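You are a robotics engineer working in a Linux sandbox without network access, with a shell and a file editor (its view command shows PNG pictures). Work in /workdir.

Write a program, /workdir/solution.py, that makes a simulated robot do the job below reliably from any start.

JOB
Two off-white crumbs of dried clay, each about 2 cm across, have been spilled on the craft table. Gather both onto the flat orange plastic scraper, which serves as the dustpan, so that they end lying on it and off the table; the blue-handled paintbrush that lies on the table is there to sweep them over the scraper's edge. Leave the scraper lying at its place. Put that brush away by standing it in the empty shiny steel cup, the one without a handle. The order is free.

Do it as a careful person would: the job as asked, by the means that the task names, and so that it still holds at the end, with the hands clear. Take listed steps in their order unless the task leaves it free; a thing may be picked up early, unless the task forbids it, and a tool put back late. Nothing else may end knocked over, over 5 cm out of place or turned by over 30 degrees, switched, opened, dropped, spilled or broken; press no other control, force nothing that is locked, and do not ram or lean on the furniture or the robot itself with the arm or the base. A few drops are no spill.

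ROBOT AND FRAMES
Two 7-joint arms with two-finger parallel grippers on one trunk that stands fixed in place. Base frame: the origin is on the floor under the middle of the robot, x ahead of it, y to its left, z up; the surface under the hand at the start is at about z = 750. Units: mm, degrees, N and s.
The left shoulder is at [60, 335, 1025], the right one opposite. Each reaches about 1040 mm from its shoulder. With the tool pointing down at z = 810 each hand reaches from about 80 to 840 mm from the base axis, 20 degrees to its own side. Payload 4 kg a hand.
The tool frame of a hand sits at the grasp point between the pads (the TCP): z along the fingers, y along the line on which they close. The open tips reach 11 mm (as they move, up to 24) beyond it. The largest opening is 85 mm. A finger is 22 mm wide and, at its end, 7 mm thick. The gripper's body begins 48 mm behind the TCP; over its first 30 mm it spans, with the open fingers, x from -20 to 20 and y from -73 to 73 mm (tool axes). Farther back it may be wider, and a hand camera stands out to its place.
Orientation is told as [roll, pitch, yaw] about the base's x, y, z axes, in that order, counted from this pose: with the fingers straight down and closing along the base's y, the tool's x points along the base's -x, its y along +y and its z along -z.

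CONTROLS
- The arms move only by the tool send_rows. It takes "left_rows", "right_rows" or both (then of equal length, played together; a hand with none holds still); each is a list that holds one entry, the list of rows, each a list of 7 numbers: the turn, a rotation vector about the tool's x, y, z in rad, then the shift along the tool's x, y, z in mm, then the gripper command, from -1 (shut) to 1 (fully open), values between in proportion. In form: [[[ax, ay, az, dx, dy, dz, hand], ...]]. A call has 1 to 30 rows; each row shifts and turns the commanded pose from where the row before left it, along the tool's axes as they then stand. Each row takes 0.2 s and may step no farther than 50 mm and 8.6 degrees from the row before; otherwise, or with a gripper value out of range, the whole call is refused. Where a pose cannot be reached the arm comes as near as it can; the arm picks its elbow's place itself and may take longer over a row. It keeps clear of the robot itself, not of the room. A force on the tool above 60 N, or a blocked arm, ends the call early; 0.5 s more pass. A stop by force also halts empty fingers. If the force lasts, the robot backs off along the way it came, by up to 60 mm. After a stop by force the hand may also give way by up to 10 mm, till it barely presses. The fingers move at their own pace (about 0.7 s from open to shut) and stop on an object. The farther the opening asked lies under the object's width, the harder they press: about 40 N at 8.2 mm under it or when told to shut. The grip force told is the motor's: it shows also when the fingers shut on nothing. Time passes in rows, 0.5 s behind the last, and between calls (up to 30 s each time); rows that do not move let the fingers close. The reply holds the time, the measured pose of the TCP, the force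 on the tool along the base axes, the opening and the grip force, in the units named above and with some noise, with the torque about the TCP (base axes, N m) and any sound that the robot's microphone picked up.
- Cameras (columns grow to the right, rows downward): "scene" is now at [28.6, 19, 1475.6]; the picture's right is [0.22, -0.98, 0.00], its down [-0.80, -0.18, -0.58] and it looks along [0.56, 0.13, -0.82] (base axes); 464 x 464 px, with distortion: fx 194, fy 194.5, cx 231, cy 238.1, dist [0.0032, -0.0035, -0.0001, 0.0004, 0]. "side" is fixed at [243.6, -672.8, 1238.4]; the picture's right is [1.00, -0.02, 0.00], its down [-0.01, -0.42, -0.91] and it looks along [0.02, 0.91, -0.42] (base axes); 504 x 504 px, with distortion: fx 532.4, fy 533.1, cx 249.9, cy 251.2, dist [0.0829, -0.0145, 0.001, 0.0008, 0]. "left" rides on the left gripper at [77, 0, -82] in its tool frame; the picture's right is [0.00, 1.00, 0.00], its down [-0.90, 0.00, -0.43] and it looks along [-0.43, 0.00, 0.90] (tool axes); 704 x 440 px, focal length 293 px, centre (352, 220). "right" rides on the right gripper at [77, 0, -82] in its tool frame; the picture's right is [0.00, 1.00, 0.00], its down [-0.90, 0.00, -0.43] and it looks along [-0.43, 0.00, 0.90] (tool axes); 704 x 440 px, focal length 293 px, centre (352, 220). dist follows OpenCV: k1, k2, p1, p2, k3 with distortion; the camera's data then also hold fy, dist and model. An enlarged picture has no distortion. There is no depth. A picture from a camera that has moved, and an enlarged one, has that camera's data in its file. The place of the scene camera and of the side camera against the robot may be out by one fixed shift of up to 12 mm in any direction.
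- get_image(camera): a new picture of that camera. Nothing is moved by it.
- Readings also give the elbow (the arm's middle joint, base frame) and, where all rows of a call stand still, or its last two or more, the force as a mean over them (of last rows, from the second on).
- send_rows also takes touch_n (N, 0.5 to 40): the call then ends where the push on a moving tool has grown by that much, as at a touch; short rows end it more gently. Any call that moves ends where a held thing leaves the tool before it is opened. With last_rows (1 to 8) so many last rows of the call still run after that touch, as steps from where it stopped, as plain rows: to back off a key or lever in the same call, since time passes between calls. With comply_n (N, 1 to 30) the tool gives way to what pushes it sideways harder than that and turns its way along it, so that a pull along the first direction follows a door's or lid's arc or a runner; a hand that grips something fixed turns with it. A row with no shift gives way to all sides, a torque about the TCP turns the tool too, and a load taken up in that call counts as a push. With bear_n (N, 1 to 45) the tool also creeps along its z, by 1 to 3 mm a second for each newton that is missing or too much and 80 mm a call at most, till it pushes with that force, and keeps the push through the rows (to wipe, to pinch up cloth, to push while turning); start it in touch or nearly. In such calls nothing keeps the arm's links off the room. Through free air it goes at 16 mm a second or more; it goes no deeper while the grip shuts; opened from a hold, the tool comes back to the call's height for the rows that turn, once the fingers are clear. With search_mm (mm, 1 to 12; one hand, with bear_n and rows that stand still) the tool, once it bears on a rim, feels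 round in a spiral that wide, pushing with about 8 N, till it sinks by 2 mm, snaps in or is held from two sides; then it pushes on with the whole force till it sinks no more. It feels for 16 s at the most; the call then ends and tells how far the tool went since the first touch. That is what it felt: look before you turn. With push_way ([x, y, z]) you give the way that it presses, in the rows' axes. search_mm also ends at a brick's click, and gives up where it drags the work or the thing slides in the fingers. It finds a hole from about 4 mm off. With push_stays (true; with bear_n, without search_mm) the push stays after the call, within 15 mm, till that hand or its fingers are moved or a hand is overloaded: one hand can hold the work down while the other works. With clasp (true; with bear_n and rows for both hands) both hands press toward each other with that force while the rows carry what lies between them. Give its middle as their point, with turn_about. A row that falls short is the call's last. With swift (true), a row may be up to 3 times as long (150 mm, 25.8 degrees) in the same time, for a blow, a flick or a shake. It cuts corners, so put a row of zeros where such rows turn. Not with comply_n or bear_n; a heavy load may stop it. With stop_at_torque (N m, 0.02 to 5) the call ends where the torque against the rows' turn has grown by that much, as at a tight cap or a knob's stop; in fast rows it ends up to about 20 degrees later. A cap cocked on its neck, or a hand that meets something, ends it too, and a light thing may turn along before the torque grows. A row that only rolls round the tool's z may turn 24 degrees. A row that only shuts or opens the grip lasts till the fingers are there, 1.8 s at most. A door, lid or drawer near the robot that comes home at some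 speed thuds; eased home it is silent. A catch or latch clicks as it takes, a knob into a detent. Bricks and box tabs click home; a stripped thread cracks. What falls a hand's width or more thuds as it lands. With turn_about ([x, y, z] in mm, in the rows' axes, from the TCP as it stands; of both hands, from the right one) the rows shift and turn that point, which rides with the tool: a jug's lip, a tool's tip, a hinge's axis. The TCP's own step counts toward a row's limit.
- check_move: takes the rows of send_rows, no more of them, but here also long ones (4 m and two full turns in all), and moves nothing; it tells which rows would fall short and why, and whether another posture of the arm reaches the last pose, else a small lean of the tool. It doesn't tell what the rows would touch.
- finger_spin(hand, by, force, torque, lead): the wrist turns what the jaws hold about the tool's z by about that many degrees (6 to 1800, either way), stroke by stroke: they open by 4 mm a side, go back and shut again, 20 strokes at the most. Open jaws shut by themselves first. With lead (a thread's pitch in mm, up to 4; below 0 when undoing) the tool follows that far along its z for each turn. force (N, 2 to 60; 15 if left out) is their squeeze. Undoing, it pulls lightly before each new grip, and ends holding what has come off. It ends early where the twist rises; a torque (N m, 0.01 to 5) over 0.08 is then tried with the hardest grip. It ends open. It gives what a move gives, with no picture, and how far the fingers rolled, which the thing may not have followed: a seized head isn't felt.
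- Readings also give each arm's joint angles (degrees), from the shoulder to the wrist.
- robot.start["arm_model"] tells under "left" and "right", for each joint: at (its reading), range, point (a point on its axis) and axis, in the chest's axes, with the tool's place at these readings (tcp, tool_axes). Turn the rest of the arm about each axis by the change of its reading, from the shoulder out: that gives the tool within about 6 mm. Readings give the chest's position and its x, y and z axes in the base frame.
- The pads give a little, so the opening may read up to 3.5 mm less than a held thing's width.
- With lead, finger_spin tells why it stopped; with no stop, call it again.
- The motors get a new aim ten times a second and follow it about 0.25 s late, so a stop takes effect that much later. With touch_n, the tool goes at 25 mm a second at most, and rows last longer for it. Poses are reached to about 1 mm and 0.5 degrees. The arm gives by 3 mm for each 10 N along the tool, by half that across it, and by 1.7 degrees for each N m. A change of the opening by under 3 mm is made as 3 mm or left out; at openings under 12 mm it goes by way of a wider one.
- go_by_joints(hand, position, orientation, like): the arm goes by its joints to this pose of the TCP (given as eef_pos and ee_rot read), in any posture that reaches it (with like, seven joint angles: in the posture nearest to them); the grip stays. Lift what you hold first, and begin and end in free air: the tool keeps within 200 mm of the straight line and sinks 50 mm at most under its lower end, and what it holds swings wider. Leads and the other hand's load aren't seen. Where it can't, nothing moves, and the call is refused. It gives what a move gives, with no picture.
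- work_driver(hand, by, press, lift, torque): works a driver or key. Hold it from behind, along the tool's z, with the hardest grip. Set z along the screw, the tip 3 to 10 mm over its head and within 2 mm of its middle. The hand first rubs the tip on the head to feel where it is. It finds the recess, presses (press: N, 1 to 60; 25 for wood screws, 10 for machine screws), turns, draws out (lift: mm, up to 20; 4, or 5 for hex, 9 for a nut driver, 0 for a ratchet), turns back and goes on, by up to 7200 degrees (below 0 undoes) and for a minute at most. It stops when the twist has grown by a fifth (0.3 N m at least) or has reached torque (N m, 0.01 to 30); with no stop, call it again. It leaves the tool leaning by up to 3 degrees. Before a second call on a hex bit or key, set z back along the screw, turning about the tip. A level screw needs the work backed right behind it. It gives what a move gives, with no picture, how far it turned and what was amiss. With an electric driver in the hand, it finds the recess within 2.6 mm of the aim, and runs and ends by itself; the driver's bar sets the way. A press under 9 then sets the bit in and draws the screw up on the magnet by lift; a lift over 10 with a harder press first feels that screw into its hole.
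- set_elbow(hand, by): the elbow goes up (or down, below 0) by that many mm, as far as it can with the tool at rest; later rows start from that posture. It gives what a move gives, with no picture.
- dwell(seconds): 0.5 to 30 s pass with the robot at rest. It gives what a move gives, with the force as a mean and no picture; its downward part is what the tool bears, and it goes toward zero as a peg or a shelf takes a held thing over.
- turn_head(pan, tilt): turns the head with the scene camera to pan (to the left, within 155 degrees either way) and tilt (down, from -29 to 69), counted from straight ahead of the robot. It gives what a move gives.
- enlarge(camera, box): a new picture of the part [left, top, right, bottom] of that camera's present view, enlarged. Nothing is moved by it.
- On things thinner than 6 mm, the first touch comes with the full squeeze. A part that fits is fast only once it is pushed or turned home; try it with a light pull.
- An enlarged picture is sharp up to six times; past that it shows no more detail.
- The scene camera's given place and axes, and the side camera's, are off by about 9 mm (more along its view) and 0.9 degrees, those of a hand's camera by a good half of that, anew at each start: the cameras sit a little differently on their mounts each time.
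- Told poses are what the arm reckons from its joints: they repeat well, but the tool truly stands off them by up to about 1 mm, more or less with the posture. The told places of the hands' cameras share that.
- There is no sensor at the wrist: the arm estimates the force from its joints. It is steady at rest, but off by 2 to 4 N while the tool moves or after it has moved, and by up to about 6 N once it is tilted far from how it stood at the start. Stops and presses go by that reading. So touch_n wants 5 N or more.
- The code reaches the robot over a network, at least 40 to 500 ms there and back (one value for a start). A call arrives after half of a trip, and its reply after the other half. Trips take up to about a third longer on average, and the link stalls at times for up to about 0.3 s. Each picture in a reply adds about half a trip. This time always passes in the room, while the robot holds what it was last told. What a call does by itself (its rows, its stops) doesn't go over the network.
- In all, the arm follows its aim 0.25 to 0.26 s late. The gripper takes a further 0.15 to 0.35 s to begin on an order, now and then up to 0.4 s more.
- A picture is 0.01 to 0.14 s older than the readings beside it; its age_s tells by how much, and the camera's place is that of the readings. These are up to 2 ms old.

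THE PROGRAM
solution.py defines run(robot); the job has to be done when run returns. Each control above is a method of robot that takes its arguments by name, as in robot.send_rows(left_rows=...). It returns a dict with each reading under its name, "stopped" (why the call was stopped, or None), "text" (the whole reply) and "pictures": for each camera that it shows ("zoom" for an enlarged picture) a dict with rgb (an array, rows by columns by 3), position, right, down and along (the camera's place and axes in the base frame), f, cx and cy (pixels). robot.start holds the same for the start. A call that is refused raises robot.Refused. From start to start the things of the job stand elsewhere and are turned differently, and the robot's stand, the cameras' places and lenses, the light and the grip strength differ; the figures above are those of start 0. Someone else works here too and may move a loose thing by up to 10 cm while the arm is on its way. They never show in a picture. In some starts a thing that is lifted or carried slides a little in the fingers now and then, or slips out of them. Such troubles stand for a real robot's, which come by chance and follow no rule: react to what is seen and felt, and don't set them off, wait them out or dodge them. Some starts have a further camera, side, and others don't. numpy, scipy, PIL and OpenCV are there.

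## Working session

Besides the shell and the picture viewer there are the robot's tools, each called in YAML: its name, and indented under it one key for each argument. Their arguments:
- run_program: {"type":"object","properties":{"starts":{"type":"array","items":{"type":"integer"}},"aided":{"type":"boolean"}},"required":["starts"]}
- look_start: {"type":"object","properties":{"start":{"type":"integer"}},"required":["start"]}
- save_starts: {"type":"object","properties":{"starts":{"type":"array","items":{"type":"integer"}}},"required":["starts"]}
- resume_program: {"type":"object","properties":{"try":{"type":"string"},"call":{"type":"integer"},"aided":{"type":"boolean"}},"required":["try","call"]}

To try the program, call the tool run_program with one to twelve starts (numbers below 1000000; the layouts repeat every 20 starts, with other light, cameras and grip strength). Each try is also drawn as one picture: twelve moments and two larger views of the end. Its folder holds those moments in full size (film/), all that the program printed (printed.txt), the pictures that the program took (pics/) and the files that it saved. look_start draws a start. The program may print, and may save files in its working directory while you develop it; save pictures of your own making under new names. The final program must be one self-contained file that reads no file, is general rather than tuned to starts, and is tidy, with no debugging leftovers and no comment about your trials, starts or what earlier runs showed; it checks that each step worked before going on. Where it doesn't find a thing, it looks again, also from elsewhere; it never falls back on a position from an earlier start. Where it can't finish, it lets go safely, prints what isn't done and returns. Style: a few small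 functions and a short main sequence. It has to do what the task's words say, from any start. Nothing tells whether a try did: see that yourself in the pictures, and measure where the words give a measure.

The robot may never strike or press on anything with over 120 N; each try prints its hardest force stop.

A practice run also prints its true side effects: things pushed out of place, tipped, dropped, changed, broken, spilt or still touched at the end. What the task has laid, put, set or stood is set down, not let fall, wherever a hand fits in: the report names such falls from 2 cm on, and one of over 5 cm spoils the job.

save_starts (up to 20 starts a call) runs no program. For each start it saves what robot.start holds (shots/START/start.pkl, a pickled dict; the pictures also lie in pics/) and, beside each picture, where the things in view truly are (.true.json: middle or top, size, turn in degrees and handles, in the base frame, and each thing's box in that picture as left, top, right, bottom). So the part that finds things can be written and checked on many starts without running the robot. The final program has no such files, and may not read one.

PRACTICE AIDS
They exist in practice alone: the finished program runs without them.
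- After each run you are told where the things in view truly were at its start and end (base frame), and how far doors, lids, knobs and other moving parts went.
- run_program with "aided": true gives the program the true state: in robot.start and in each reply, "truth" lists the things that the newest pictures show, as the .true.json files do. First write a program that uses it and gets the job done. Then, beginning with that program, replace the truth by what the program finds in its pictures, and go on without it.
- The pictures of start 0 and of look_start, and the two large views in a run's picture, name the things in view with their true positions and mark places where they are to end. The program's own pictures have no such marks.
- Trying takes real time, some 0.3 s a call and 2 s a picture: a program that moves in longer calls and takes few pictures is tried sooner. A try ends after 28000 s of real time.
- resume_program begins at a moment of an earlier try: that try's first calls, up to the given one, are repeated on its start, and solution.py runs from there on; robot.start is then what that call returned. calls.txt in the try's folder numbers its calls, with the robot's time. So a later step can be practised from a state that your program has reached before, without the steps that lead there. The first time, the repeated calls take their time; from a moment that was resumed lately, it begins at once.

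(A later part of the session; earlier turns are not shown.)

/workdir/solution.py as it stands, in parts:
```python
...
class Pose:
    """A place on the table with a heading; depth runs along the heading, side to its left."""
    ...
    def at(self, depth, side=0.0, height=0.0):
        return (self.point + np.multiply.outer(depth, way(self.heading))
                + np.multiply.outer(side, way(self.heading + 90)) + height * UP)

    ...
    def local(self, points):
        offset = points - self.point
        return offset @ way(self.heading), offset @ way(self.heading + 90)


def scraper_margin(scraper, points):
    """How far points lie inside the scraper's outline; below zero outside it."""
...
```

run_program:
  starts: [460,461,462,463,464,465,466,467,468,469,470,471]

```text
start 460: the program ran to its end; ended at 332 s after 200 calls; force stops 0; side effects: none; picture: runs/044_start460/film.png
truly, at the start (base frame, mm): blue paintbrush middle [463.0, 31.0, 754.0], turned -80.0 degrees; clay crumb middle [350.0, 45.0, 757.0], turned -141.0 degrees; orange plastic scraper middle [351.0, -142.0, 751.0], turned 57.0 degrees; clay crumb middle [344.0, 93.0, 756.0], turned -99.0 degrees; steel tool cup middle [475.0, 196.0, 795.0], turned -116.0 degrees; clay berry pot middle [663.0, -228.0, 775.0], turned 170.0 degrees; checked drying tray middle [660.0, -240.0, 754.0], turned 90.0 degrees; clay pebble pot middle [669.0, -284.0, 775.0], turned 130.0 degrees
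truly, at the end (base frame, mm): blue paintbrush middle [465.0, 215.0, 825.0], turned 116.0 degrees; clay crumb middle [353.0, -143.0, 759.0], turned 63.0 degrees; orange plastic scraper middle [354.0, -139.0, 751.0], turned 57.0 degrees; clay crumb middle [335.0, -163.0, 758.0], turned 78.0 degrees; steel tool cup middle [475.0, 197.0, 795.0], turned -116.0 degrees; pink needle tool middle [350.0, 649.0, 753.0], turned 90.0 degrees; clear clay press plate middle [568.0, 625.0, 767.0], turned 98.0 degrees; grey work tile middle [600.0, -600.0, 753.0], turned 85.0 degrees; patterned mug middle [570.0, 463.0, 797.0], turned 150.0 degrees; unpainted puppy figurine middle [638.0, -450.0, 776.0], turned 100.0 degrees; thick wire coil middle [692.0, 682.0, 755.0], turned 90.0 degrees; sealed white clay pack middle [682.0, 519.0, 757.0]
truly, parts that move: long-nose pliers handle turns from 0 (shut) to 14 (open) degrees: -0 at the start, -0 to -0 on the way, -0 at the end

start 461: the program ran to its end; ended at 377 s after 202 calls; force stops 0; side effects: none; picture: runs/044_start461/film.png
truly, at the start (base frame, mm): blue paintbrush middle [482.0, -93.0, 754.0], turned 81.0 degrees; clay crumb middle [327.0, 33.0, 757.0], turned -106.0 degrees; orange plastic scraper middle [318.0, -196.0, 751.0], turned 87.0 degrees; clay crumb middle [376.0, -63.0, 756.0], turned 173.0 degrees; steel tool cup middle [509.0, 185.0, 795.0], turned 128.0 degrees; clay berry pot middle [663.0, -328.0, 775.0], turned 170.0 degrees; checked drying tray middle [660.0, -340.0, 754.0], turned 90.0 degrees; clay pebble pot middle [669.0, -384.0, 775.0], turned 130.0 degrees; peach clay ball middle [662.0, 211.0, 765.0]; patterned mug middle [570.0, 364.0, 797.0],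 turned 150.0 degrees; small wire coil middle [664.0, 208.0, 755.0], turned 90.0 degrees; crumpled tissue middle [682.0, 76.0, 760.0]; clay flower pot middle [675.0, -440.0, 775.0], turned 90.0 degrees; white clay disc middle [698.0, 133.0, 754.0]; red clay punch middle [677.0, 267.0, 763.0], turned 90.0 degrees; yellow clay punch middle [672.0, 278.0, 763.0], turned 90.0 degrees
truly, at the end (base frame, mm): blue paintbrush middle [496.0, 202.0, 825.0], turned 121.0 degrees; clay crumb middle [312.0, -232.0, 759.0], turned 129.0 degrees; orange plastic scraper middle [319.0, -199.0, 751.0], turned 87.0 degrees; clay crumb middle [320.0, -207.0, 758.0], turned 167.0 degrees; steel tool cup middle [509.0, 185.0, 795.0], turned 128.0 degrees; pink needle tool middle [350.0, 549.0, 753.0], turned 90.0 degrees; clear clay press plate middle [568.0, 525.0, 767.0], turned 98.0 degrees; grey work tile middle [600.0, -700.0, 753.0], turned 85.0 degrees; unpainted puppy figurine middle [638.0, -550.0, 776.0], turned 100.0 degrees; white paint tube middle [590.0, 798.0, 751.0], turned 85.0 degrees; sky blue paint tube middle [629.0, 798.0, 751.0], turned 85.0 degrees; patterned mug middle [570.0, 364.0, 797.0], turned 150.0 degrees; thick wire coil middle [692.0, 582.0, 755.0], turned 90.0 degrees
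truly, parts that move: long-nose pliers handle turns from 0 (shut) to 14 (open) degrees: -0 at the start, -0 to -0 on the way, -0 at the end

start 462: the program ran to its end; ended at 328 s after 219 calls; force stops 0; side effects: none; picture: runs/044_start462/film.png
truly, at the start (base frame, mm): blue paintbrush middle [576.0, 43.0, 754.0], turned 101.0 degrees; clay crumb middle [309.0, 91.0, 757.0], turned 108.0 degrees; orange plastic scraper middle [380.0, -281.0, 751.0], turned -41.0 degrees; clay crumb middle [351.0, 143.0, 756.0], turned -150.0 degrees; steel tool cup middle [505.0, 199.0, 795.0], turned -3.0 degrees; patterned mug middle [570.0, 464.0, 797.0], turned 150.0 degrees; clay berry pot middle [663.0, -228.0, 775.0], turned 170.0 degrees; peach clay ball middle [662.0, 311.0, 765.0]
truly, at the end (base frame, mm): blue paintbrush middle [496.0, 168.0, 837.0], turned -105.0 degrees; clay crumb middle [377.0, -276.0, 759.0], turned 40.0 degrees; orange plastic scraper middle [382.0, -282.0, 751.0], turned -41.0 degrees; clay crumb middle [355.0, -262.0, 758.0], turned -157.0 degrees; steel tool cup middle [505.0, 199.0, 795.0], turned -3.0 degrees; pink needle tool middle [350.0, 649.0, 753.0], turned 90.0 degrees; clear clay press plate middle [568.0, 625.0, 767.0], turned 98.0 degrees; grey work tile middle [600.0, -600.0, 753.0], turned 85.0 degrees; patterned mug middle [570.0, 464.0, 797.0], turned 150.0 degrees; unpainted puppy figurine middle [638.0, -450.0, 776.0], turned 100.0 degrees; thick wire coil middle [692.0, 682.0, 755.0], turned 90.0 degrees
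truly, parts that move: long-nose pliers handle turns from 0 (shut) to 14 (open) degrees: -0 at the start, -0 to -0 on the way, -0 at the end; spray button slides from 0 (shut) to 4 (open) mm: -0 at the start, -0 to -0 on the way, -0 at the end

start 463: the program ran to its end; ended at 366 s after 239 calls; force stops 0; side effects: none; picture: runs/044_start463/film.png
truly, at the start (base frame, mm): blue paintbrush middle [361.0, 157.0, 754.0], turned 102.0 degrees; clay crumb middle [402.0, -7.0, 757.0], turned -130.0 degrees; orange plastic scraper middle [351.0, -318.0, 751.0], turned 134.0 degrees; clay crumb middle [523.0, -52.0, 756.0], turned 60.0 degrees; steel tool cup middle [462.0, 167.0, 795.0], turned -9.0 degrees; clay berry pot middle [613.0, -328.0, 775.0], turned 170.0 degrees; checked drying tray middle [610.0, -340.0, 754.0], turned 90.0 degrees; clay pebble pot middle [619.0, -384.0, 775.0], turned 130.0 degrees; clay flower pot middle [625.0, -440.0, 775.0], turned 90.0 degrees; black saucepan middle [755.0, -121.0, 817.0], turned -36.0 degrees; patterned mug middle [520.0, 364.0, 797.0], turned 150.0 degrees; peach clay ball middle [612.0, 211.0, 765.0]; white tile middle [688.0, -78.0, 755.0], turned 93.0 degrees; small wire coil middle [614.0, 208.0, 755.0], turned 90.0 degrees; red clay punch middle [627.0, 266.0, 763.0], turned 90.0 degrees; yellow clay punch middle [622.0, 278.0, 763.0], turned 90.0 degrees
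truly, at the end (base frame, mm): blue paintbrush middle [451.0, 185.0, 825.0], turned 119.0 degrees; clay crumb middle [375.0, -339.0, 759.0], turned -175.0 degrees; orange plastic scraper middle [352.0, -318.0, 751.0], turned 134.0 degrees; clay crumb middle [355.0, -325.0, 758.0], turned 13.0 degrees; steel tool cup middle [462.0, 167.0, 795.0], turned -9.0 degrees; pink needle tool middle [300.0, 549.0, 753.0], turned 90.0 degrees; clear clay press plate middle [518.0, 525.0, 767.0], turned 98.0 degrees; grey work tile middle [550.0, -700.0, 753.0], turned 85.0 degrees; unpainted puppy figurine middle [588.0, -550.0, 776.0], turned 100.0 degrees; thick wire coil middle [642.0, 582.0, 755.0], turned 90.0 degrees; patterned mug middle [520.0, 364.0, 797.0], turned 150.0 degrees; clay flower pot middle [625.0, -440.0, 775.0], turned 90.0 degrees; yellow paint dish middle [695.0, -610.0, 756.0], turned 90.0 degrees
truly, parts that move: long-nose pliers handle turns from 0 (shut) to 14 (open) degrees: -0 at the start, -0 to -0 on the way, -0 at the end

start 464: the program ran to its end; ended at 373 s after 225 calls; force stops 0; side effects: none; picture: runs/044_start464/film.png
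truly, at the start (base frame, mm): blue paintbrush middle [577.0, 6.0, 754.0], turned 70.0 degrees; clay crumb middle [314.0, 57.0, 757.0], turned 78.0 degrees; orange plastic scraper middle [436.0, -269.0, 751.0], turned 164.0 degrees; clay crumb middle [423.0, -140.0, 756.0], turned -125.0 degrees; steel tool cup middle [494.0, 225.0, 795.0], turned 20.0 degrees; clay berry pot middle [663.0, -228.0, 775.0], turned 170.0 degrees; checked drying tray middle [660.0, -240.0, 754.0], turned 90.0 degrees; clay pebble pot middle [669.0, -284.0, 775.0], turned 130.0 degrees; clay flower pot middle [675.0, -340.0, 775.0], turned 90.0 degrees; unpainted puppy figurine middle [638.0, -450.0, 776.0], turned 100.0 degrees
truly, at the end (base frame, mm): blue paintbrush middle [482.0, 243.0, 825.0], turned 121.0 degrees; clay crumb middle [471.0, -270.0, 759.0], turned 41.0 degrees; orange plastic scraper middle [437.0, -269.0, 751.0], turned 164.0 degrees; clay crumb middle [445.0, -269.0, 758.0], turned -120.0 degrees; steel tool cup middle [494.0, 226.0, 795.0], turned 19.0 degrees; pink needle tool middle [350.0, 649.0, 753.0], turned 90.0 degrees; clear clay press plate middle [568.0, 625.0, 767.0], turned 98.0 degrees; grey work tile middle [600.0, -600.0, 753.0], turned 85.0 degrees; patterned mug middle [570.0, 463.0, 797.0], turned 150.0 degrees; unpainted puppy figurine middle [638.0, -450.0, 776.0], turned 100.0 degrees; thick wire coil middle [692.0, 682.0, 755.0], turned 90.0 degrees
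truly, parts that move: long-nose pliers handle turns from 0 (shut) to 14 (open) degrees: -0 at the start, -0 to -0 on the way, -0 at the end

start 465: the program ran to its end; ended at 347 s after 219 calls; force stops 0; side effects: none; picture: runs/044_start465/film.png
truly, at the start (base frame, mm): blue paintbrush middle [279.0, 219.0, 754.0], turned 120.0 degrees; clay crumb middle [392.0, 72.0, 757.0], turned -134.0 degrees; orange plastic scraper middle [344.0, -42.0, 751.0], turned 161.0 degrees; clay crumb middle [297.0, -143.0, 756.0], turned -104.0 degrees; steel tool cup middle [415.0, 193.0, 795.0], turned 90.0 degrees; patterned mug middle [520.0, 463.0, 797.0], turned 150.0 degrees; peach clay ball middle [612.0, 310.0, 765.0]; small wire coil middle [614.0, 308.0, 755.0], turned 90.0 degrees; yellow clay punch middle [623.0, 378.0, 763.0], turned 90.0 degrees; red clay punch middle [628.0, 366.0, 763.0], turned 90.0 degrees; small clear box middle [625.0, 372.0, 759.0], turned 125.0 degrees; clay berry pot middle [613.0, -228.0, 775.0], turned 170.0 degrees; black saucepan middle [755.0, -21.0, 817.0], turned -36.0 degrees; checked drying tray middle [610.0, -240.0, 754.0], turned 90.0 degrees; white clay disc middle [648.0, 233.0, 754.0]; crumpled tissue middle [632.0, 176.0, 760.0]
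truly, at the end (base frame, mm): blue paintbrush middle [398.0, 206.0, 825.0], turned 137.0 degrees; clay crumb middle [377.0, -51.0, 759.0], turned -8.0 degrees; orange plastic scraper middle [344.0, -42.0, 751.0], turned 162.0 degrees; clay crumb middle [351.0, -45.0, 758.0], turned -129.0 degrees; steel tool cup middle [415.0, 193.0, 795.0], turned 90.0 degrees; pink needle tool middle [300.0, 649.0, 753.0], turned 90.0 degrees; clear clay press plate middle [518.0, 625.0, 767.0], turned 98.0 degrees; grey work tile middle [550.0, -600.0, 753.0], turned 85.0 degrees; patterned mug middle [520.0, 463.0, 797.0], turned 150.0 degrees; unpainted puppy figurine middle [588.0, -450.0, 776.0], turned 100.0 degrees; thick wire coil middle [642.0, 682.0, 755.0], turned 90.0 degrees; sealed white clay pack middle [632.0, 519.0, 757.0]; white paint tube middle [540.0, 898.0, 751.0], turned 85.0 degrees; sky blue paint tube middle [579.0, 898.0, 751.0], turned 85.0 degrees
truly, parts that move: long-nose pliers handle turns from 0 (shut) to 14 (open) degrees: -0 at the start, -0 to -0 on the way, -0 at the end

start 466: the program ran to its end; ended at 323 s after 230 calls; force stops 0; side effects: none; picture: runs/044_start466/film.png
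truly, at the start (base frame, mm): blue paintbrush middle [366.0, 219.0, 754.0], turned 97.0 degrees; clay crumb middle [238.0, 39.0, 757.0], turned 176.0 degrees; orange plastic scraper middle [278.0, -201.0, 751.0], turned -18.0 degrees; clay crumb middle [268.0, 128.0, 756.0], turned 148.0 degrees; steel tool cup middle [475.0, 248.0, 795.0], turned 131.0 degrees; patterned mug middle [520.0, 414.0, 797.0], turned 150.0 degrees; yellow clay punch middle [622.0, 328.0, 763.0], turned 90.0 degrees; red clay punch middle [627.0, 316.0, 763.0], turned 90.0 degrees; sealed white clay pack middle [631.0, 470.0, 757.0]; small clear box middle [625.0, 322.0, 759.0], turned 125.0 degrees; clear clay press plate middle [518.0, 575.0, 767.0], turned 98.0 degrees; peach clay ball middle [612.0, 261.0, 765.0]; long-nose pliers middle [658.0, 380.0, 755.0], turned 2.0 degrees; small wire coil middle [614.0, 258.0, 755.0], turned 90.0 degrees; long-nose pliers handle middle [674.0, 344.0, 755.0], turned to -0.0 degrees (shut 0.0, open 14.0); clay puppy figurine middle [719.0, 506.0, 776.0], turned 60.0 degrees
truly, at the end (base frame, mm): blue paintbrush middle [483.0, 279.0, 837.0], turned 74.0 degrees; clay crumb middle [273.0, -199.0, 759.0], turned -10.0 degrees; orange plastic scraper middle [278.0, -202.0, 751.0], turned -18.0 degrees; clay crumb middle [240.0, -191.0, 760.0], turned 12.0 degrees; steel tool cup middle [475.0, 248.0, 795.0], turned 131.0 degrees; pink needle tool middle [300.0, 599.0, 753.0], turned 90.0 degrees; clear clay press plate middle [518.0, 575.0, 767.0], turned 98.0 degrees; grey work tile middle [550.0, -650.0, 753.0], turned 85.0 degrees; unpainted puppy figurine middle [588.0, -500.0, 776.0], turned 100.0 degrees; patterned mug middle [520.0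, 414.0, 797.0], turned 150.0 degrees; thick wire coil middle [642.0, 632.0, 755.0], turned 90.0 degrees; sky blue paint tube middle [579.0, 848.0, 751.0], turned 85.0 degrees; sealed white clay pack middle [631.0, 470.0, 757.0]; cobalt paint tube middle [617.0, 848.0, 751.0], turned 85.0 degrees
truly, parts that move: long-nose pliers handle turns from 0 (shut) to 14 (open) degrees: -0 at the start, -0 to -0 on the way, -0 at the end; spray button slides from 0 (shut) to 4 (open) mm: -0 at the start, -0 to -0 on the way, -0 at the end

start 467: the program ran to its end; ended at 448 s after 318 calls; force stops 0; side effects: none; picture: runs/044_start467/film.png
truly, at the start (base frame, mm): blue paintbrush middle [599.0, -56.0, 754.0], turned 59.0 degrees; clay crumb middle [385.0, -55.0, 757.0], turned -112.0 degrees; orange plastic scraper middle [591.0, -246.0, 751.0], turned -78.0 degrees; clay crumb middle [346.0, 53.0, 756.0], turned -60.0 degrees; steel tool cup middle [555.0, 167.0, 795.0], turned 133.0 degrees; clay berry pot middle [713.0, -278.0, 775.0], turned 170.0 degrees; clay pebble pot middle [719.0, -334.0, 775.0], turned 130.0 degrees; checked drying tray middle [710.0, -290.0, 754.0], turned 90.0 degrees; clay flower pot middle [725.0, -390.0, 775.0], turned 90.0 degrees; unpainted puppy figurine middle [688.0, -500.0, 776.0], turned 100.0 degrees; patterned mug middle [620.0, 414.0, 797.0], turned 150.0 degrees
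truly, at the end (base frame, mm): blue paintbrush middle [546.0, 137.0, 837.0], turned -104.0 degrees; clay crumb middle [594.0, -243.0, 760.0], turned 156.0 degrees; orange plastic scraper middle [594.0, -251.0, 751.0], turned -78.0 degrees; clay crumb middle [583.0, -221.0, 758.0], turned -158.0 degrees; steel tool cup middle [555.0, 167.0, 795.0], turned 133.0 degrees; pink needle tool middle [400.0, 599.0, 753.0], turned 90.0 degrees; clear clay press plate middle [618.0, 575.0, 767.0], turned 98.0 degrees; grey work tile middle [650.0, -650.0, 753.0], turned 85.0 degrees; patterned mug middle [620.0, 414.0, 797.0], turned 150.0 degrees; unpainted puppy figurine middle [688.0, -500.0, 776.0], turned 100.0 degrees
truly, parts that move: round-nose pliers handle turns from 0 (shut) to 17 (open) degrees: -0 at the start, -0 to -0 on the way, -0 at the end; spray button slides from 0 (shut) to 4 (open) mm: -0 at the start, -0 to -0 on the way, -0 at the end

start 468: the program ran to its end; ended at 242 s after 158 calls; force stops 0; side effects: none; picture: runs/044_start468/film.png
truly, at the start (base frame, mm): blue paintbrush middle [450.0, -129.0, 754.0], turned -103.0 degrees; clay crumb middle [298.0, -102.0, 757.0], turned -81.0 degrees; orange plastic scraper middle [310.0, 32.0, 751.0], turned 56.0 degrees; clay crumb middle [277.0, -56.0, 756.0], turned -54.0 degrees; steel tool cup middle [507.0, 177.0, 795.0], turned 26.0 degrees
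truly, at the end (base frame, mm): blue paintbrush middle [492.0, 205.0, 837.0], turned 120.0 degrees; clay crumb middle [297.0, 13.0, 759.0], turned -58.0 degrees; orange plastic scraper middle [314.0, 38.0, 751.0], turned 54.0 degrees; clay crumb middle [313.0, 39.0, 758.0], turned -64.0 degrees; steel tool cup middle [507.0, 177.0, 795.0], turned 26.0 degrees; pink needle tool middle [350.0, 649.0, 753.0], turned 90.0 degrees; clear clay press plate middle [568.0, 625.0, 767.0], turned 98.0 degrees; grey work tile middle [600.0, -600.0, 753.0], turned 85.0 degrees; patterned mug middle [570.0, 463.0, 797.0], turned 150.0 degrees; unpainted puppy figurine middle [638.0, -450.0, 776.0], turned 100.0 degrees; thick wire coil middle [692.0, 682.0, 755.0], turned 90.0 degrees

start 469: the program ran to its end; ended at 245 s after 172 calls; force stops 0; side effects: none; picture: runs/044_start469/film.png
truly, at the start (base frame, mm): blue paintbrush middle [501.0, 82.0, 754.0], turned 118.0 degrees; clay crumb middle [559.0, -24.0, 757.0], turned 49.0 degrees; orange plastic scraper middle [344.0, 122.0, 751.0], turned 137.0 degrees; clay crumb middle [493.0, -54.0, 756.0], turned 172.0 degrees; steel tool cup middle [529.0, 253.0, 795.0], turned -117.0 degrees
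truly, at the end (base frame, mm): blue paintbrush middle [520.0, 283.0, 837.0], turned 105.0 degrees; clay crumb middle [370.0, 106.0, 759.0], turned -18.0 degrees; orange plastic scraper middle [344.0, 122.0, 751.0], turned 137.0 degrees; clay crumb middle [347.0, 121.0, 758.0], turned -144.0 degrees; steel tool cup middle [529.0, 253.0, 795.0], turned -117.0 degrees; pink needle tool middle [350.0, 649.0, 753.0], turned 90.0 degrees; clear clay press plate middle [568.0, 625.0, 767.0], turned 98.0 degrees; grey work tile middle [600.0, -600.0, 753.0], turned 85.0 degrees; patterned mug middle [570.0, 463.0, 797.0], turned 150.0 degrees; unpainted puppy figurine middle [638.0, -450.0, 776.0], turned 100.0 degrees; thick wire coil middle [692.0, 682.0, 755.0], turned 90.0 degrees
truly, parts that move: long-nose pliers handle turns from 0 (shut) to 14 (open) degrees: -0 at the start, -0 to -0 on the way, -0 at the end

start 470: the program ran to its end; ended at 386 s after 246 calls; force stops 0; side effects: none; picture: runs/044_start470/film.png
truly, at the start (base frame, mm): blue paintbrush middle [432.0, -364.0, 754.0], turned -72.0 degrees; clay crumb middle [360.0, 106.0, 757.0], turned -122.0 degrees; orange plastic scraper middle [272.0, -129.0, 751.0], turned -104.0 degrees; clay crumb middle [288.0, -354.0, 756.0], turned -15.0 degrees; steel tool cup middle [488.0, 199.0, 795.0], turned -123.0 degrees; crumpled tissue middle [632.0, 76.0, 760.0]; black saucepan middle [755.0, -121.0, 817.0], turned -36.0 degrees; white clay disc middle [648.0, 133.0, 754.0]; spray button middle [799.0, 159.0, 849.0], slid to -0.0 (shut 0.0, open 4.0); peach clay ball middle [612.0, 211.0, 765.0]; small wire coil middle [614.0, 208.0, 755.0], turned 90.0 degrees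; spray head middle [799.0, 159.0, 798.0], turned 90.0 degrees; white tile middle [688.0, -78.0, 755.0], turned 93.0 degrees; red clay punch middle [627.0, 266.0, 763.0], turned 90.0 degrees; orange paintbrush middle [758.0, 71.0, 755.0], turned -168.0 degrees; short pink modelling tool middle [694.0, 212.0, 754.0], turned 96.0 degrees
truly, at the end (base frame, mm): blue paintbrush middle [490.0, 220.0, 825.0], turned 76.0 degrees; clay crumb middle [275.0, -121.0, 759.0], turned 125.0 degrees; orange plastic scraper middle [272.0, -129.0, 751.0], turned -104.0 degrees; clay crumb middle [285.0, -98.0, 758.0], turned -42.0 degrees; steel tool cup middle [488.0, 199.0, 795.0], turned -123.0 degrees; pink needle tool middle [300.0, 549.0, 753.0], turned 90.0 degrees; clear clay press plate middle [518.0, 525.0, 767.0], turned 98.0 degrees; grey work tile middle [550.0, -700.0, 753.0], turned 85.0 degrees; unpainted puppy figurine middle [588.0, -550.0, 776.0], turned 100.0 degrees; white paint tube middle [540.0, 798.0, 751.0], turned 85.0 degrees; sky blue paint tube middle [579.0, 798.0, 751.0], turned 85.0 degrees; thick wire coil middle [642.0, 582.0, 755.0], turned 90.0 degrees; patterned mug middle [520.0, 364.0, 797.0], turned 150.0 degrees; cobalt paint tube middle [617.0, 798.0, 751.0], turned 85.0 degrees; clay flower pot middle [625.0, -440.0, 775.0], turned 90.0 degrees; lemon paint tube middle [540.0, 921.0, 751.0], turned 85.0 degrees
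truly, parts that move: spray button slides from 0 (shut) to 4 (open) mm: -0 at the start, -0 to -0 on the way, -0 at the end; long-nose pliers handle turns from 0 (shut) to 14 (open) degrees: -0 at the start, -0 to -0 on the way, -0 at the end

start 471: the program ran to its end; ended at 227 s after 149 calls; force stops 0; side effects: none; picture: runs/044_start471/film.png
truly, at the start (base frame, mm): blue paintbrush middle [323.0, 84.0, 754.0], turned 101.0 degrees; clay crumb middle [436.0, -118.0, 757.0], turned 171.0 degrees; orange plastic scraper middle [505.0, -215.0, 751.0], turned 3.0 degrees; clay crumb middle [481.0, -331.0, 756.0], turned 11.0 degrees; steel tool cup middle [552.0, 0.0, 795.0], turned 94.0 degrees; unpainted puppy figurine middle [638.0, -550.0, 776.0], turned 100.0 degrees; clay pebble pot middle [669.0, -384.0, 775.0], turned 130.0 degrees; clay flower pot middle [675.0, -440.0, 775.0], turned 90.0 degrees; clay berry pot middle [663.0, -328.0, 775.0], turned 170.0 degrees; checked drying tray middle [660.0, -340.0, 754.0], turned 90.0 degrees
truly, at the end (base frame, mm): blue paintbrush middle [567.0, -16.0, 825.0], turned -51.0 degrees; clay crumb middle [501.0, -218.0, 759.0], turned 163.0 degrees; orange plastic scraper middle [507.0, -216.0, 751.0], turned 3.0 degrees; clay crumb middle [469.0, -218.0, 758.0], turned -133.0 degrees; steel tool cup middle [553.0, -1.0, 795.0], turned 94.0 degrees; pink needle tool middle [350.0, 549.0, 753.0], turned 90.0 degrees; clear clay press plate middle [568.0, 525.0, 767.0], turned 98.0 degrees; grey work tile middle [600.0, -700.0, 753.0], turned 85.0 degrees; unpainted puppy figurine middle [638.0, -550.0, 776.0], turned 100.0 degrees; white paint tube middle [590.0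, 798.0, 751.0], turned 85.0 degrees; sky blue paint tube middle [629.0, 798.0, 751.0], turned 85.0 degrees; patterned mug middle [570.0, 364.0, 797.0], turned 150.0 degrees; thick wire coil middle [692.0, 582.0, 755.0], turned 90.0 degrees
```

```bash
cd /workdir && cat > dev/chk.py <<'EOF'
import sys, numpy as np
sys.path.insert(0,'.')
import solution as S
def chk(name, s0, s1, crumbs, cup0, cup1, brush):
    p = S.Pose(np.array([s1[0], s1[1], 750.]), s1[2]); p = S.Pose(p.at(-48.5), s1[2])
    out=[]
    for c in crumbs:
        c=np.array(c,float); d,s=p.local(c); out.append(f"d{d:.0f} s{s:.0f} m{float(S.scraper_margin(p,c)):.1f} z{c[2]:.0f}")
    print(name, out, f"scraper moved {np.hypot(s1[0]-s0[0],s1[1]-s0[1]):.0f} turn {s1[2]-s0[2]:.0f}; cup moved {np.hypot(cup1[0]-cup0[0],cup1[1]-cup0[1]):.0f}; brush off {np.hypot(brush[0]-cup1[0],brush[1]-cup1[1]):.0f} z{brush[2]}")
if __name__=='__main__':
    chk(460,(351,-142,57),(354,-139,57),[(353,-143,759),(335,-163,758)],(475,196),(475,197),(465,215,825))
    chk(461,(318,-196,87),(319,-199,87),[(312,-232,759),(320,-207,758)],(509,185),(509,185),(496,202,825))
    chk(462,(380,-281,-41),(382,-282,-41),[(377,-276,759),(355,-262,758)],(505,199),(505,199),(496,168,837))
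    chk(463,(351,-318,134),(352,-318,134),[(375,-339,759),(355,-325,758)],(462,167),(462,167),(451,185,825))
    chk(464,(436,-269,164),(437,-269,164),[(471,-270,759),(445,-269,758)],(494,225),(494,226),(482,243,825))
    chk(465,(344,-42,161),(344,-42,162),[(377,-51,759),(351,-45,758)],(415,193),(415,193),(398,206,825))
    chk(466,(278,-201,-18),(278,-202,-18),[(273,-199,759),(240,-191,760)],(475,248),(475,248),(483,279,837))
    chk(467,(591,-246,-78),(594,-251,-78),[(594,-243,760),(583,-221,758)],(555,167),(555,167),(546,137,837))
    chk(468,(310,32,56),(314,38,54),[(297,13,759),(313,39,758)],(507,177),(507,177),(492,205,837))
    chk(469,(344,122,137),(344,122,137),[(370,106,759),(347,121,758)],(529,253),(529,253),(520,283,837))
    chk(470,(272,-129,-104),(272,-129,-104),[(275,-121,759),(285,-98,758)],(488,199),(488,199),(490,220,825))
    chk(471,(505,-215,3),(507,-216,3),[(501,-218,759),(469,-218,758)],(552,0),(553,-1),(567,-16,825))
EOF
python dev/chk.py; for d in runs/044_*; do echo -n "$d: "; cat $d/printed.txt | wc -c; done
```

```text
460 ['d45 s-1 m6.1 z759', 'd18 s3 m10.4 z758'] scraper moved 4 turn 0; cup moved 1; brush off 21 z825
461 ['d15 s5 m10.3 z759', 'd41 s-1 m5.8 z758'] scraper moved 3 turn 0; cup moved 0; brush off 21 z825
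462 ['d41 s1 m6.0 z759', 'd15 s-3 m12.5 z758'] scraper moved 2 turn 0; cup moved 0; brush off 32 z837
463 ['d17 s-2 m11.5 z759', 'd41 s3 m4.6 z758'] scraper moved 1 turn 0; cup moved 0; brush off 21 z825
464 ['d16 s-8 m7.4 z759', 'd41 s-2 m5.0 z758'] scraper moved 1 turn 0; cup moved 1; brush off 21 z825
465 ['d14 s-2 m13.8 z759', 'd41 s1 m6.5 z758'] scraper moved 0 turn 1; cup moved 0; brush off 21 z825
466 ['d43 s1 m6.0 z759', 'd9 s-1 m9.0 z760'] scraper moved 1 turn 0; cup moved 0; brush off 32 z837
467 ['d41 s2 m5.5 z760', 'd17 s-5 m9.8 z758'] scraper moved 6 turn 0; cup moved 0; brush off 31 z837
468 ['d18 s-1 m11.8 z759', 'd49 s1 m6.3 z758'] scraper moved 7 turn -2; cup moved 0; brush off 32 z837
469 ['d19 s-6 m7.4 z759', 'd46 s-1 m6.2 z758'] scraper moved 0 turn 0; cup moved 0; brush off 31 z837
470 ['d40 s1 m6.3 z759', 'd15 s5 m10.3 z758'] scraper moved 0 turn 0; cup moved 0; brush off 21 z825
471 ['d42 s-2 m5.6 z759', 'd10 s-0 m10.4 z758'] scraper moved 2 turn 0; cup moved 1; brush off 21 z825
runs/044_start460: 0
runs/044_start461: 0
runs/044_start462: 0
runs/044_start463: 0
runs/044_start464: 0
runs/044_start465: 0
runs/044_start466: 0
runs/044_start467: 0
runs/044_start468: 0
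runs/044_start469: 0
runs/044_start470: 0
runs/044_start471: 0
```

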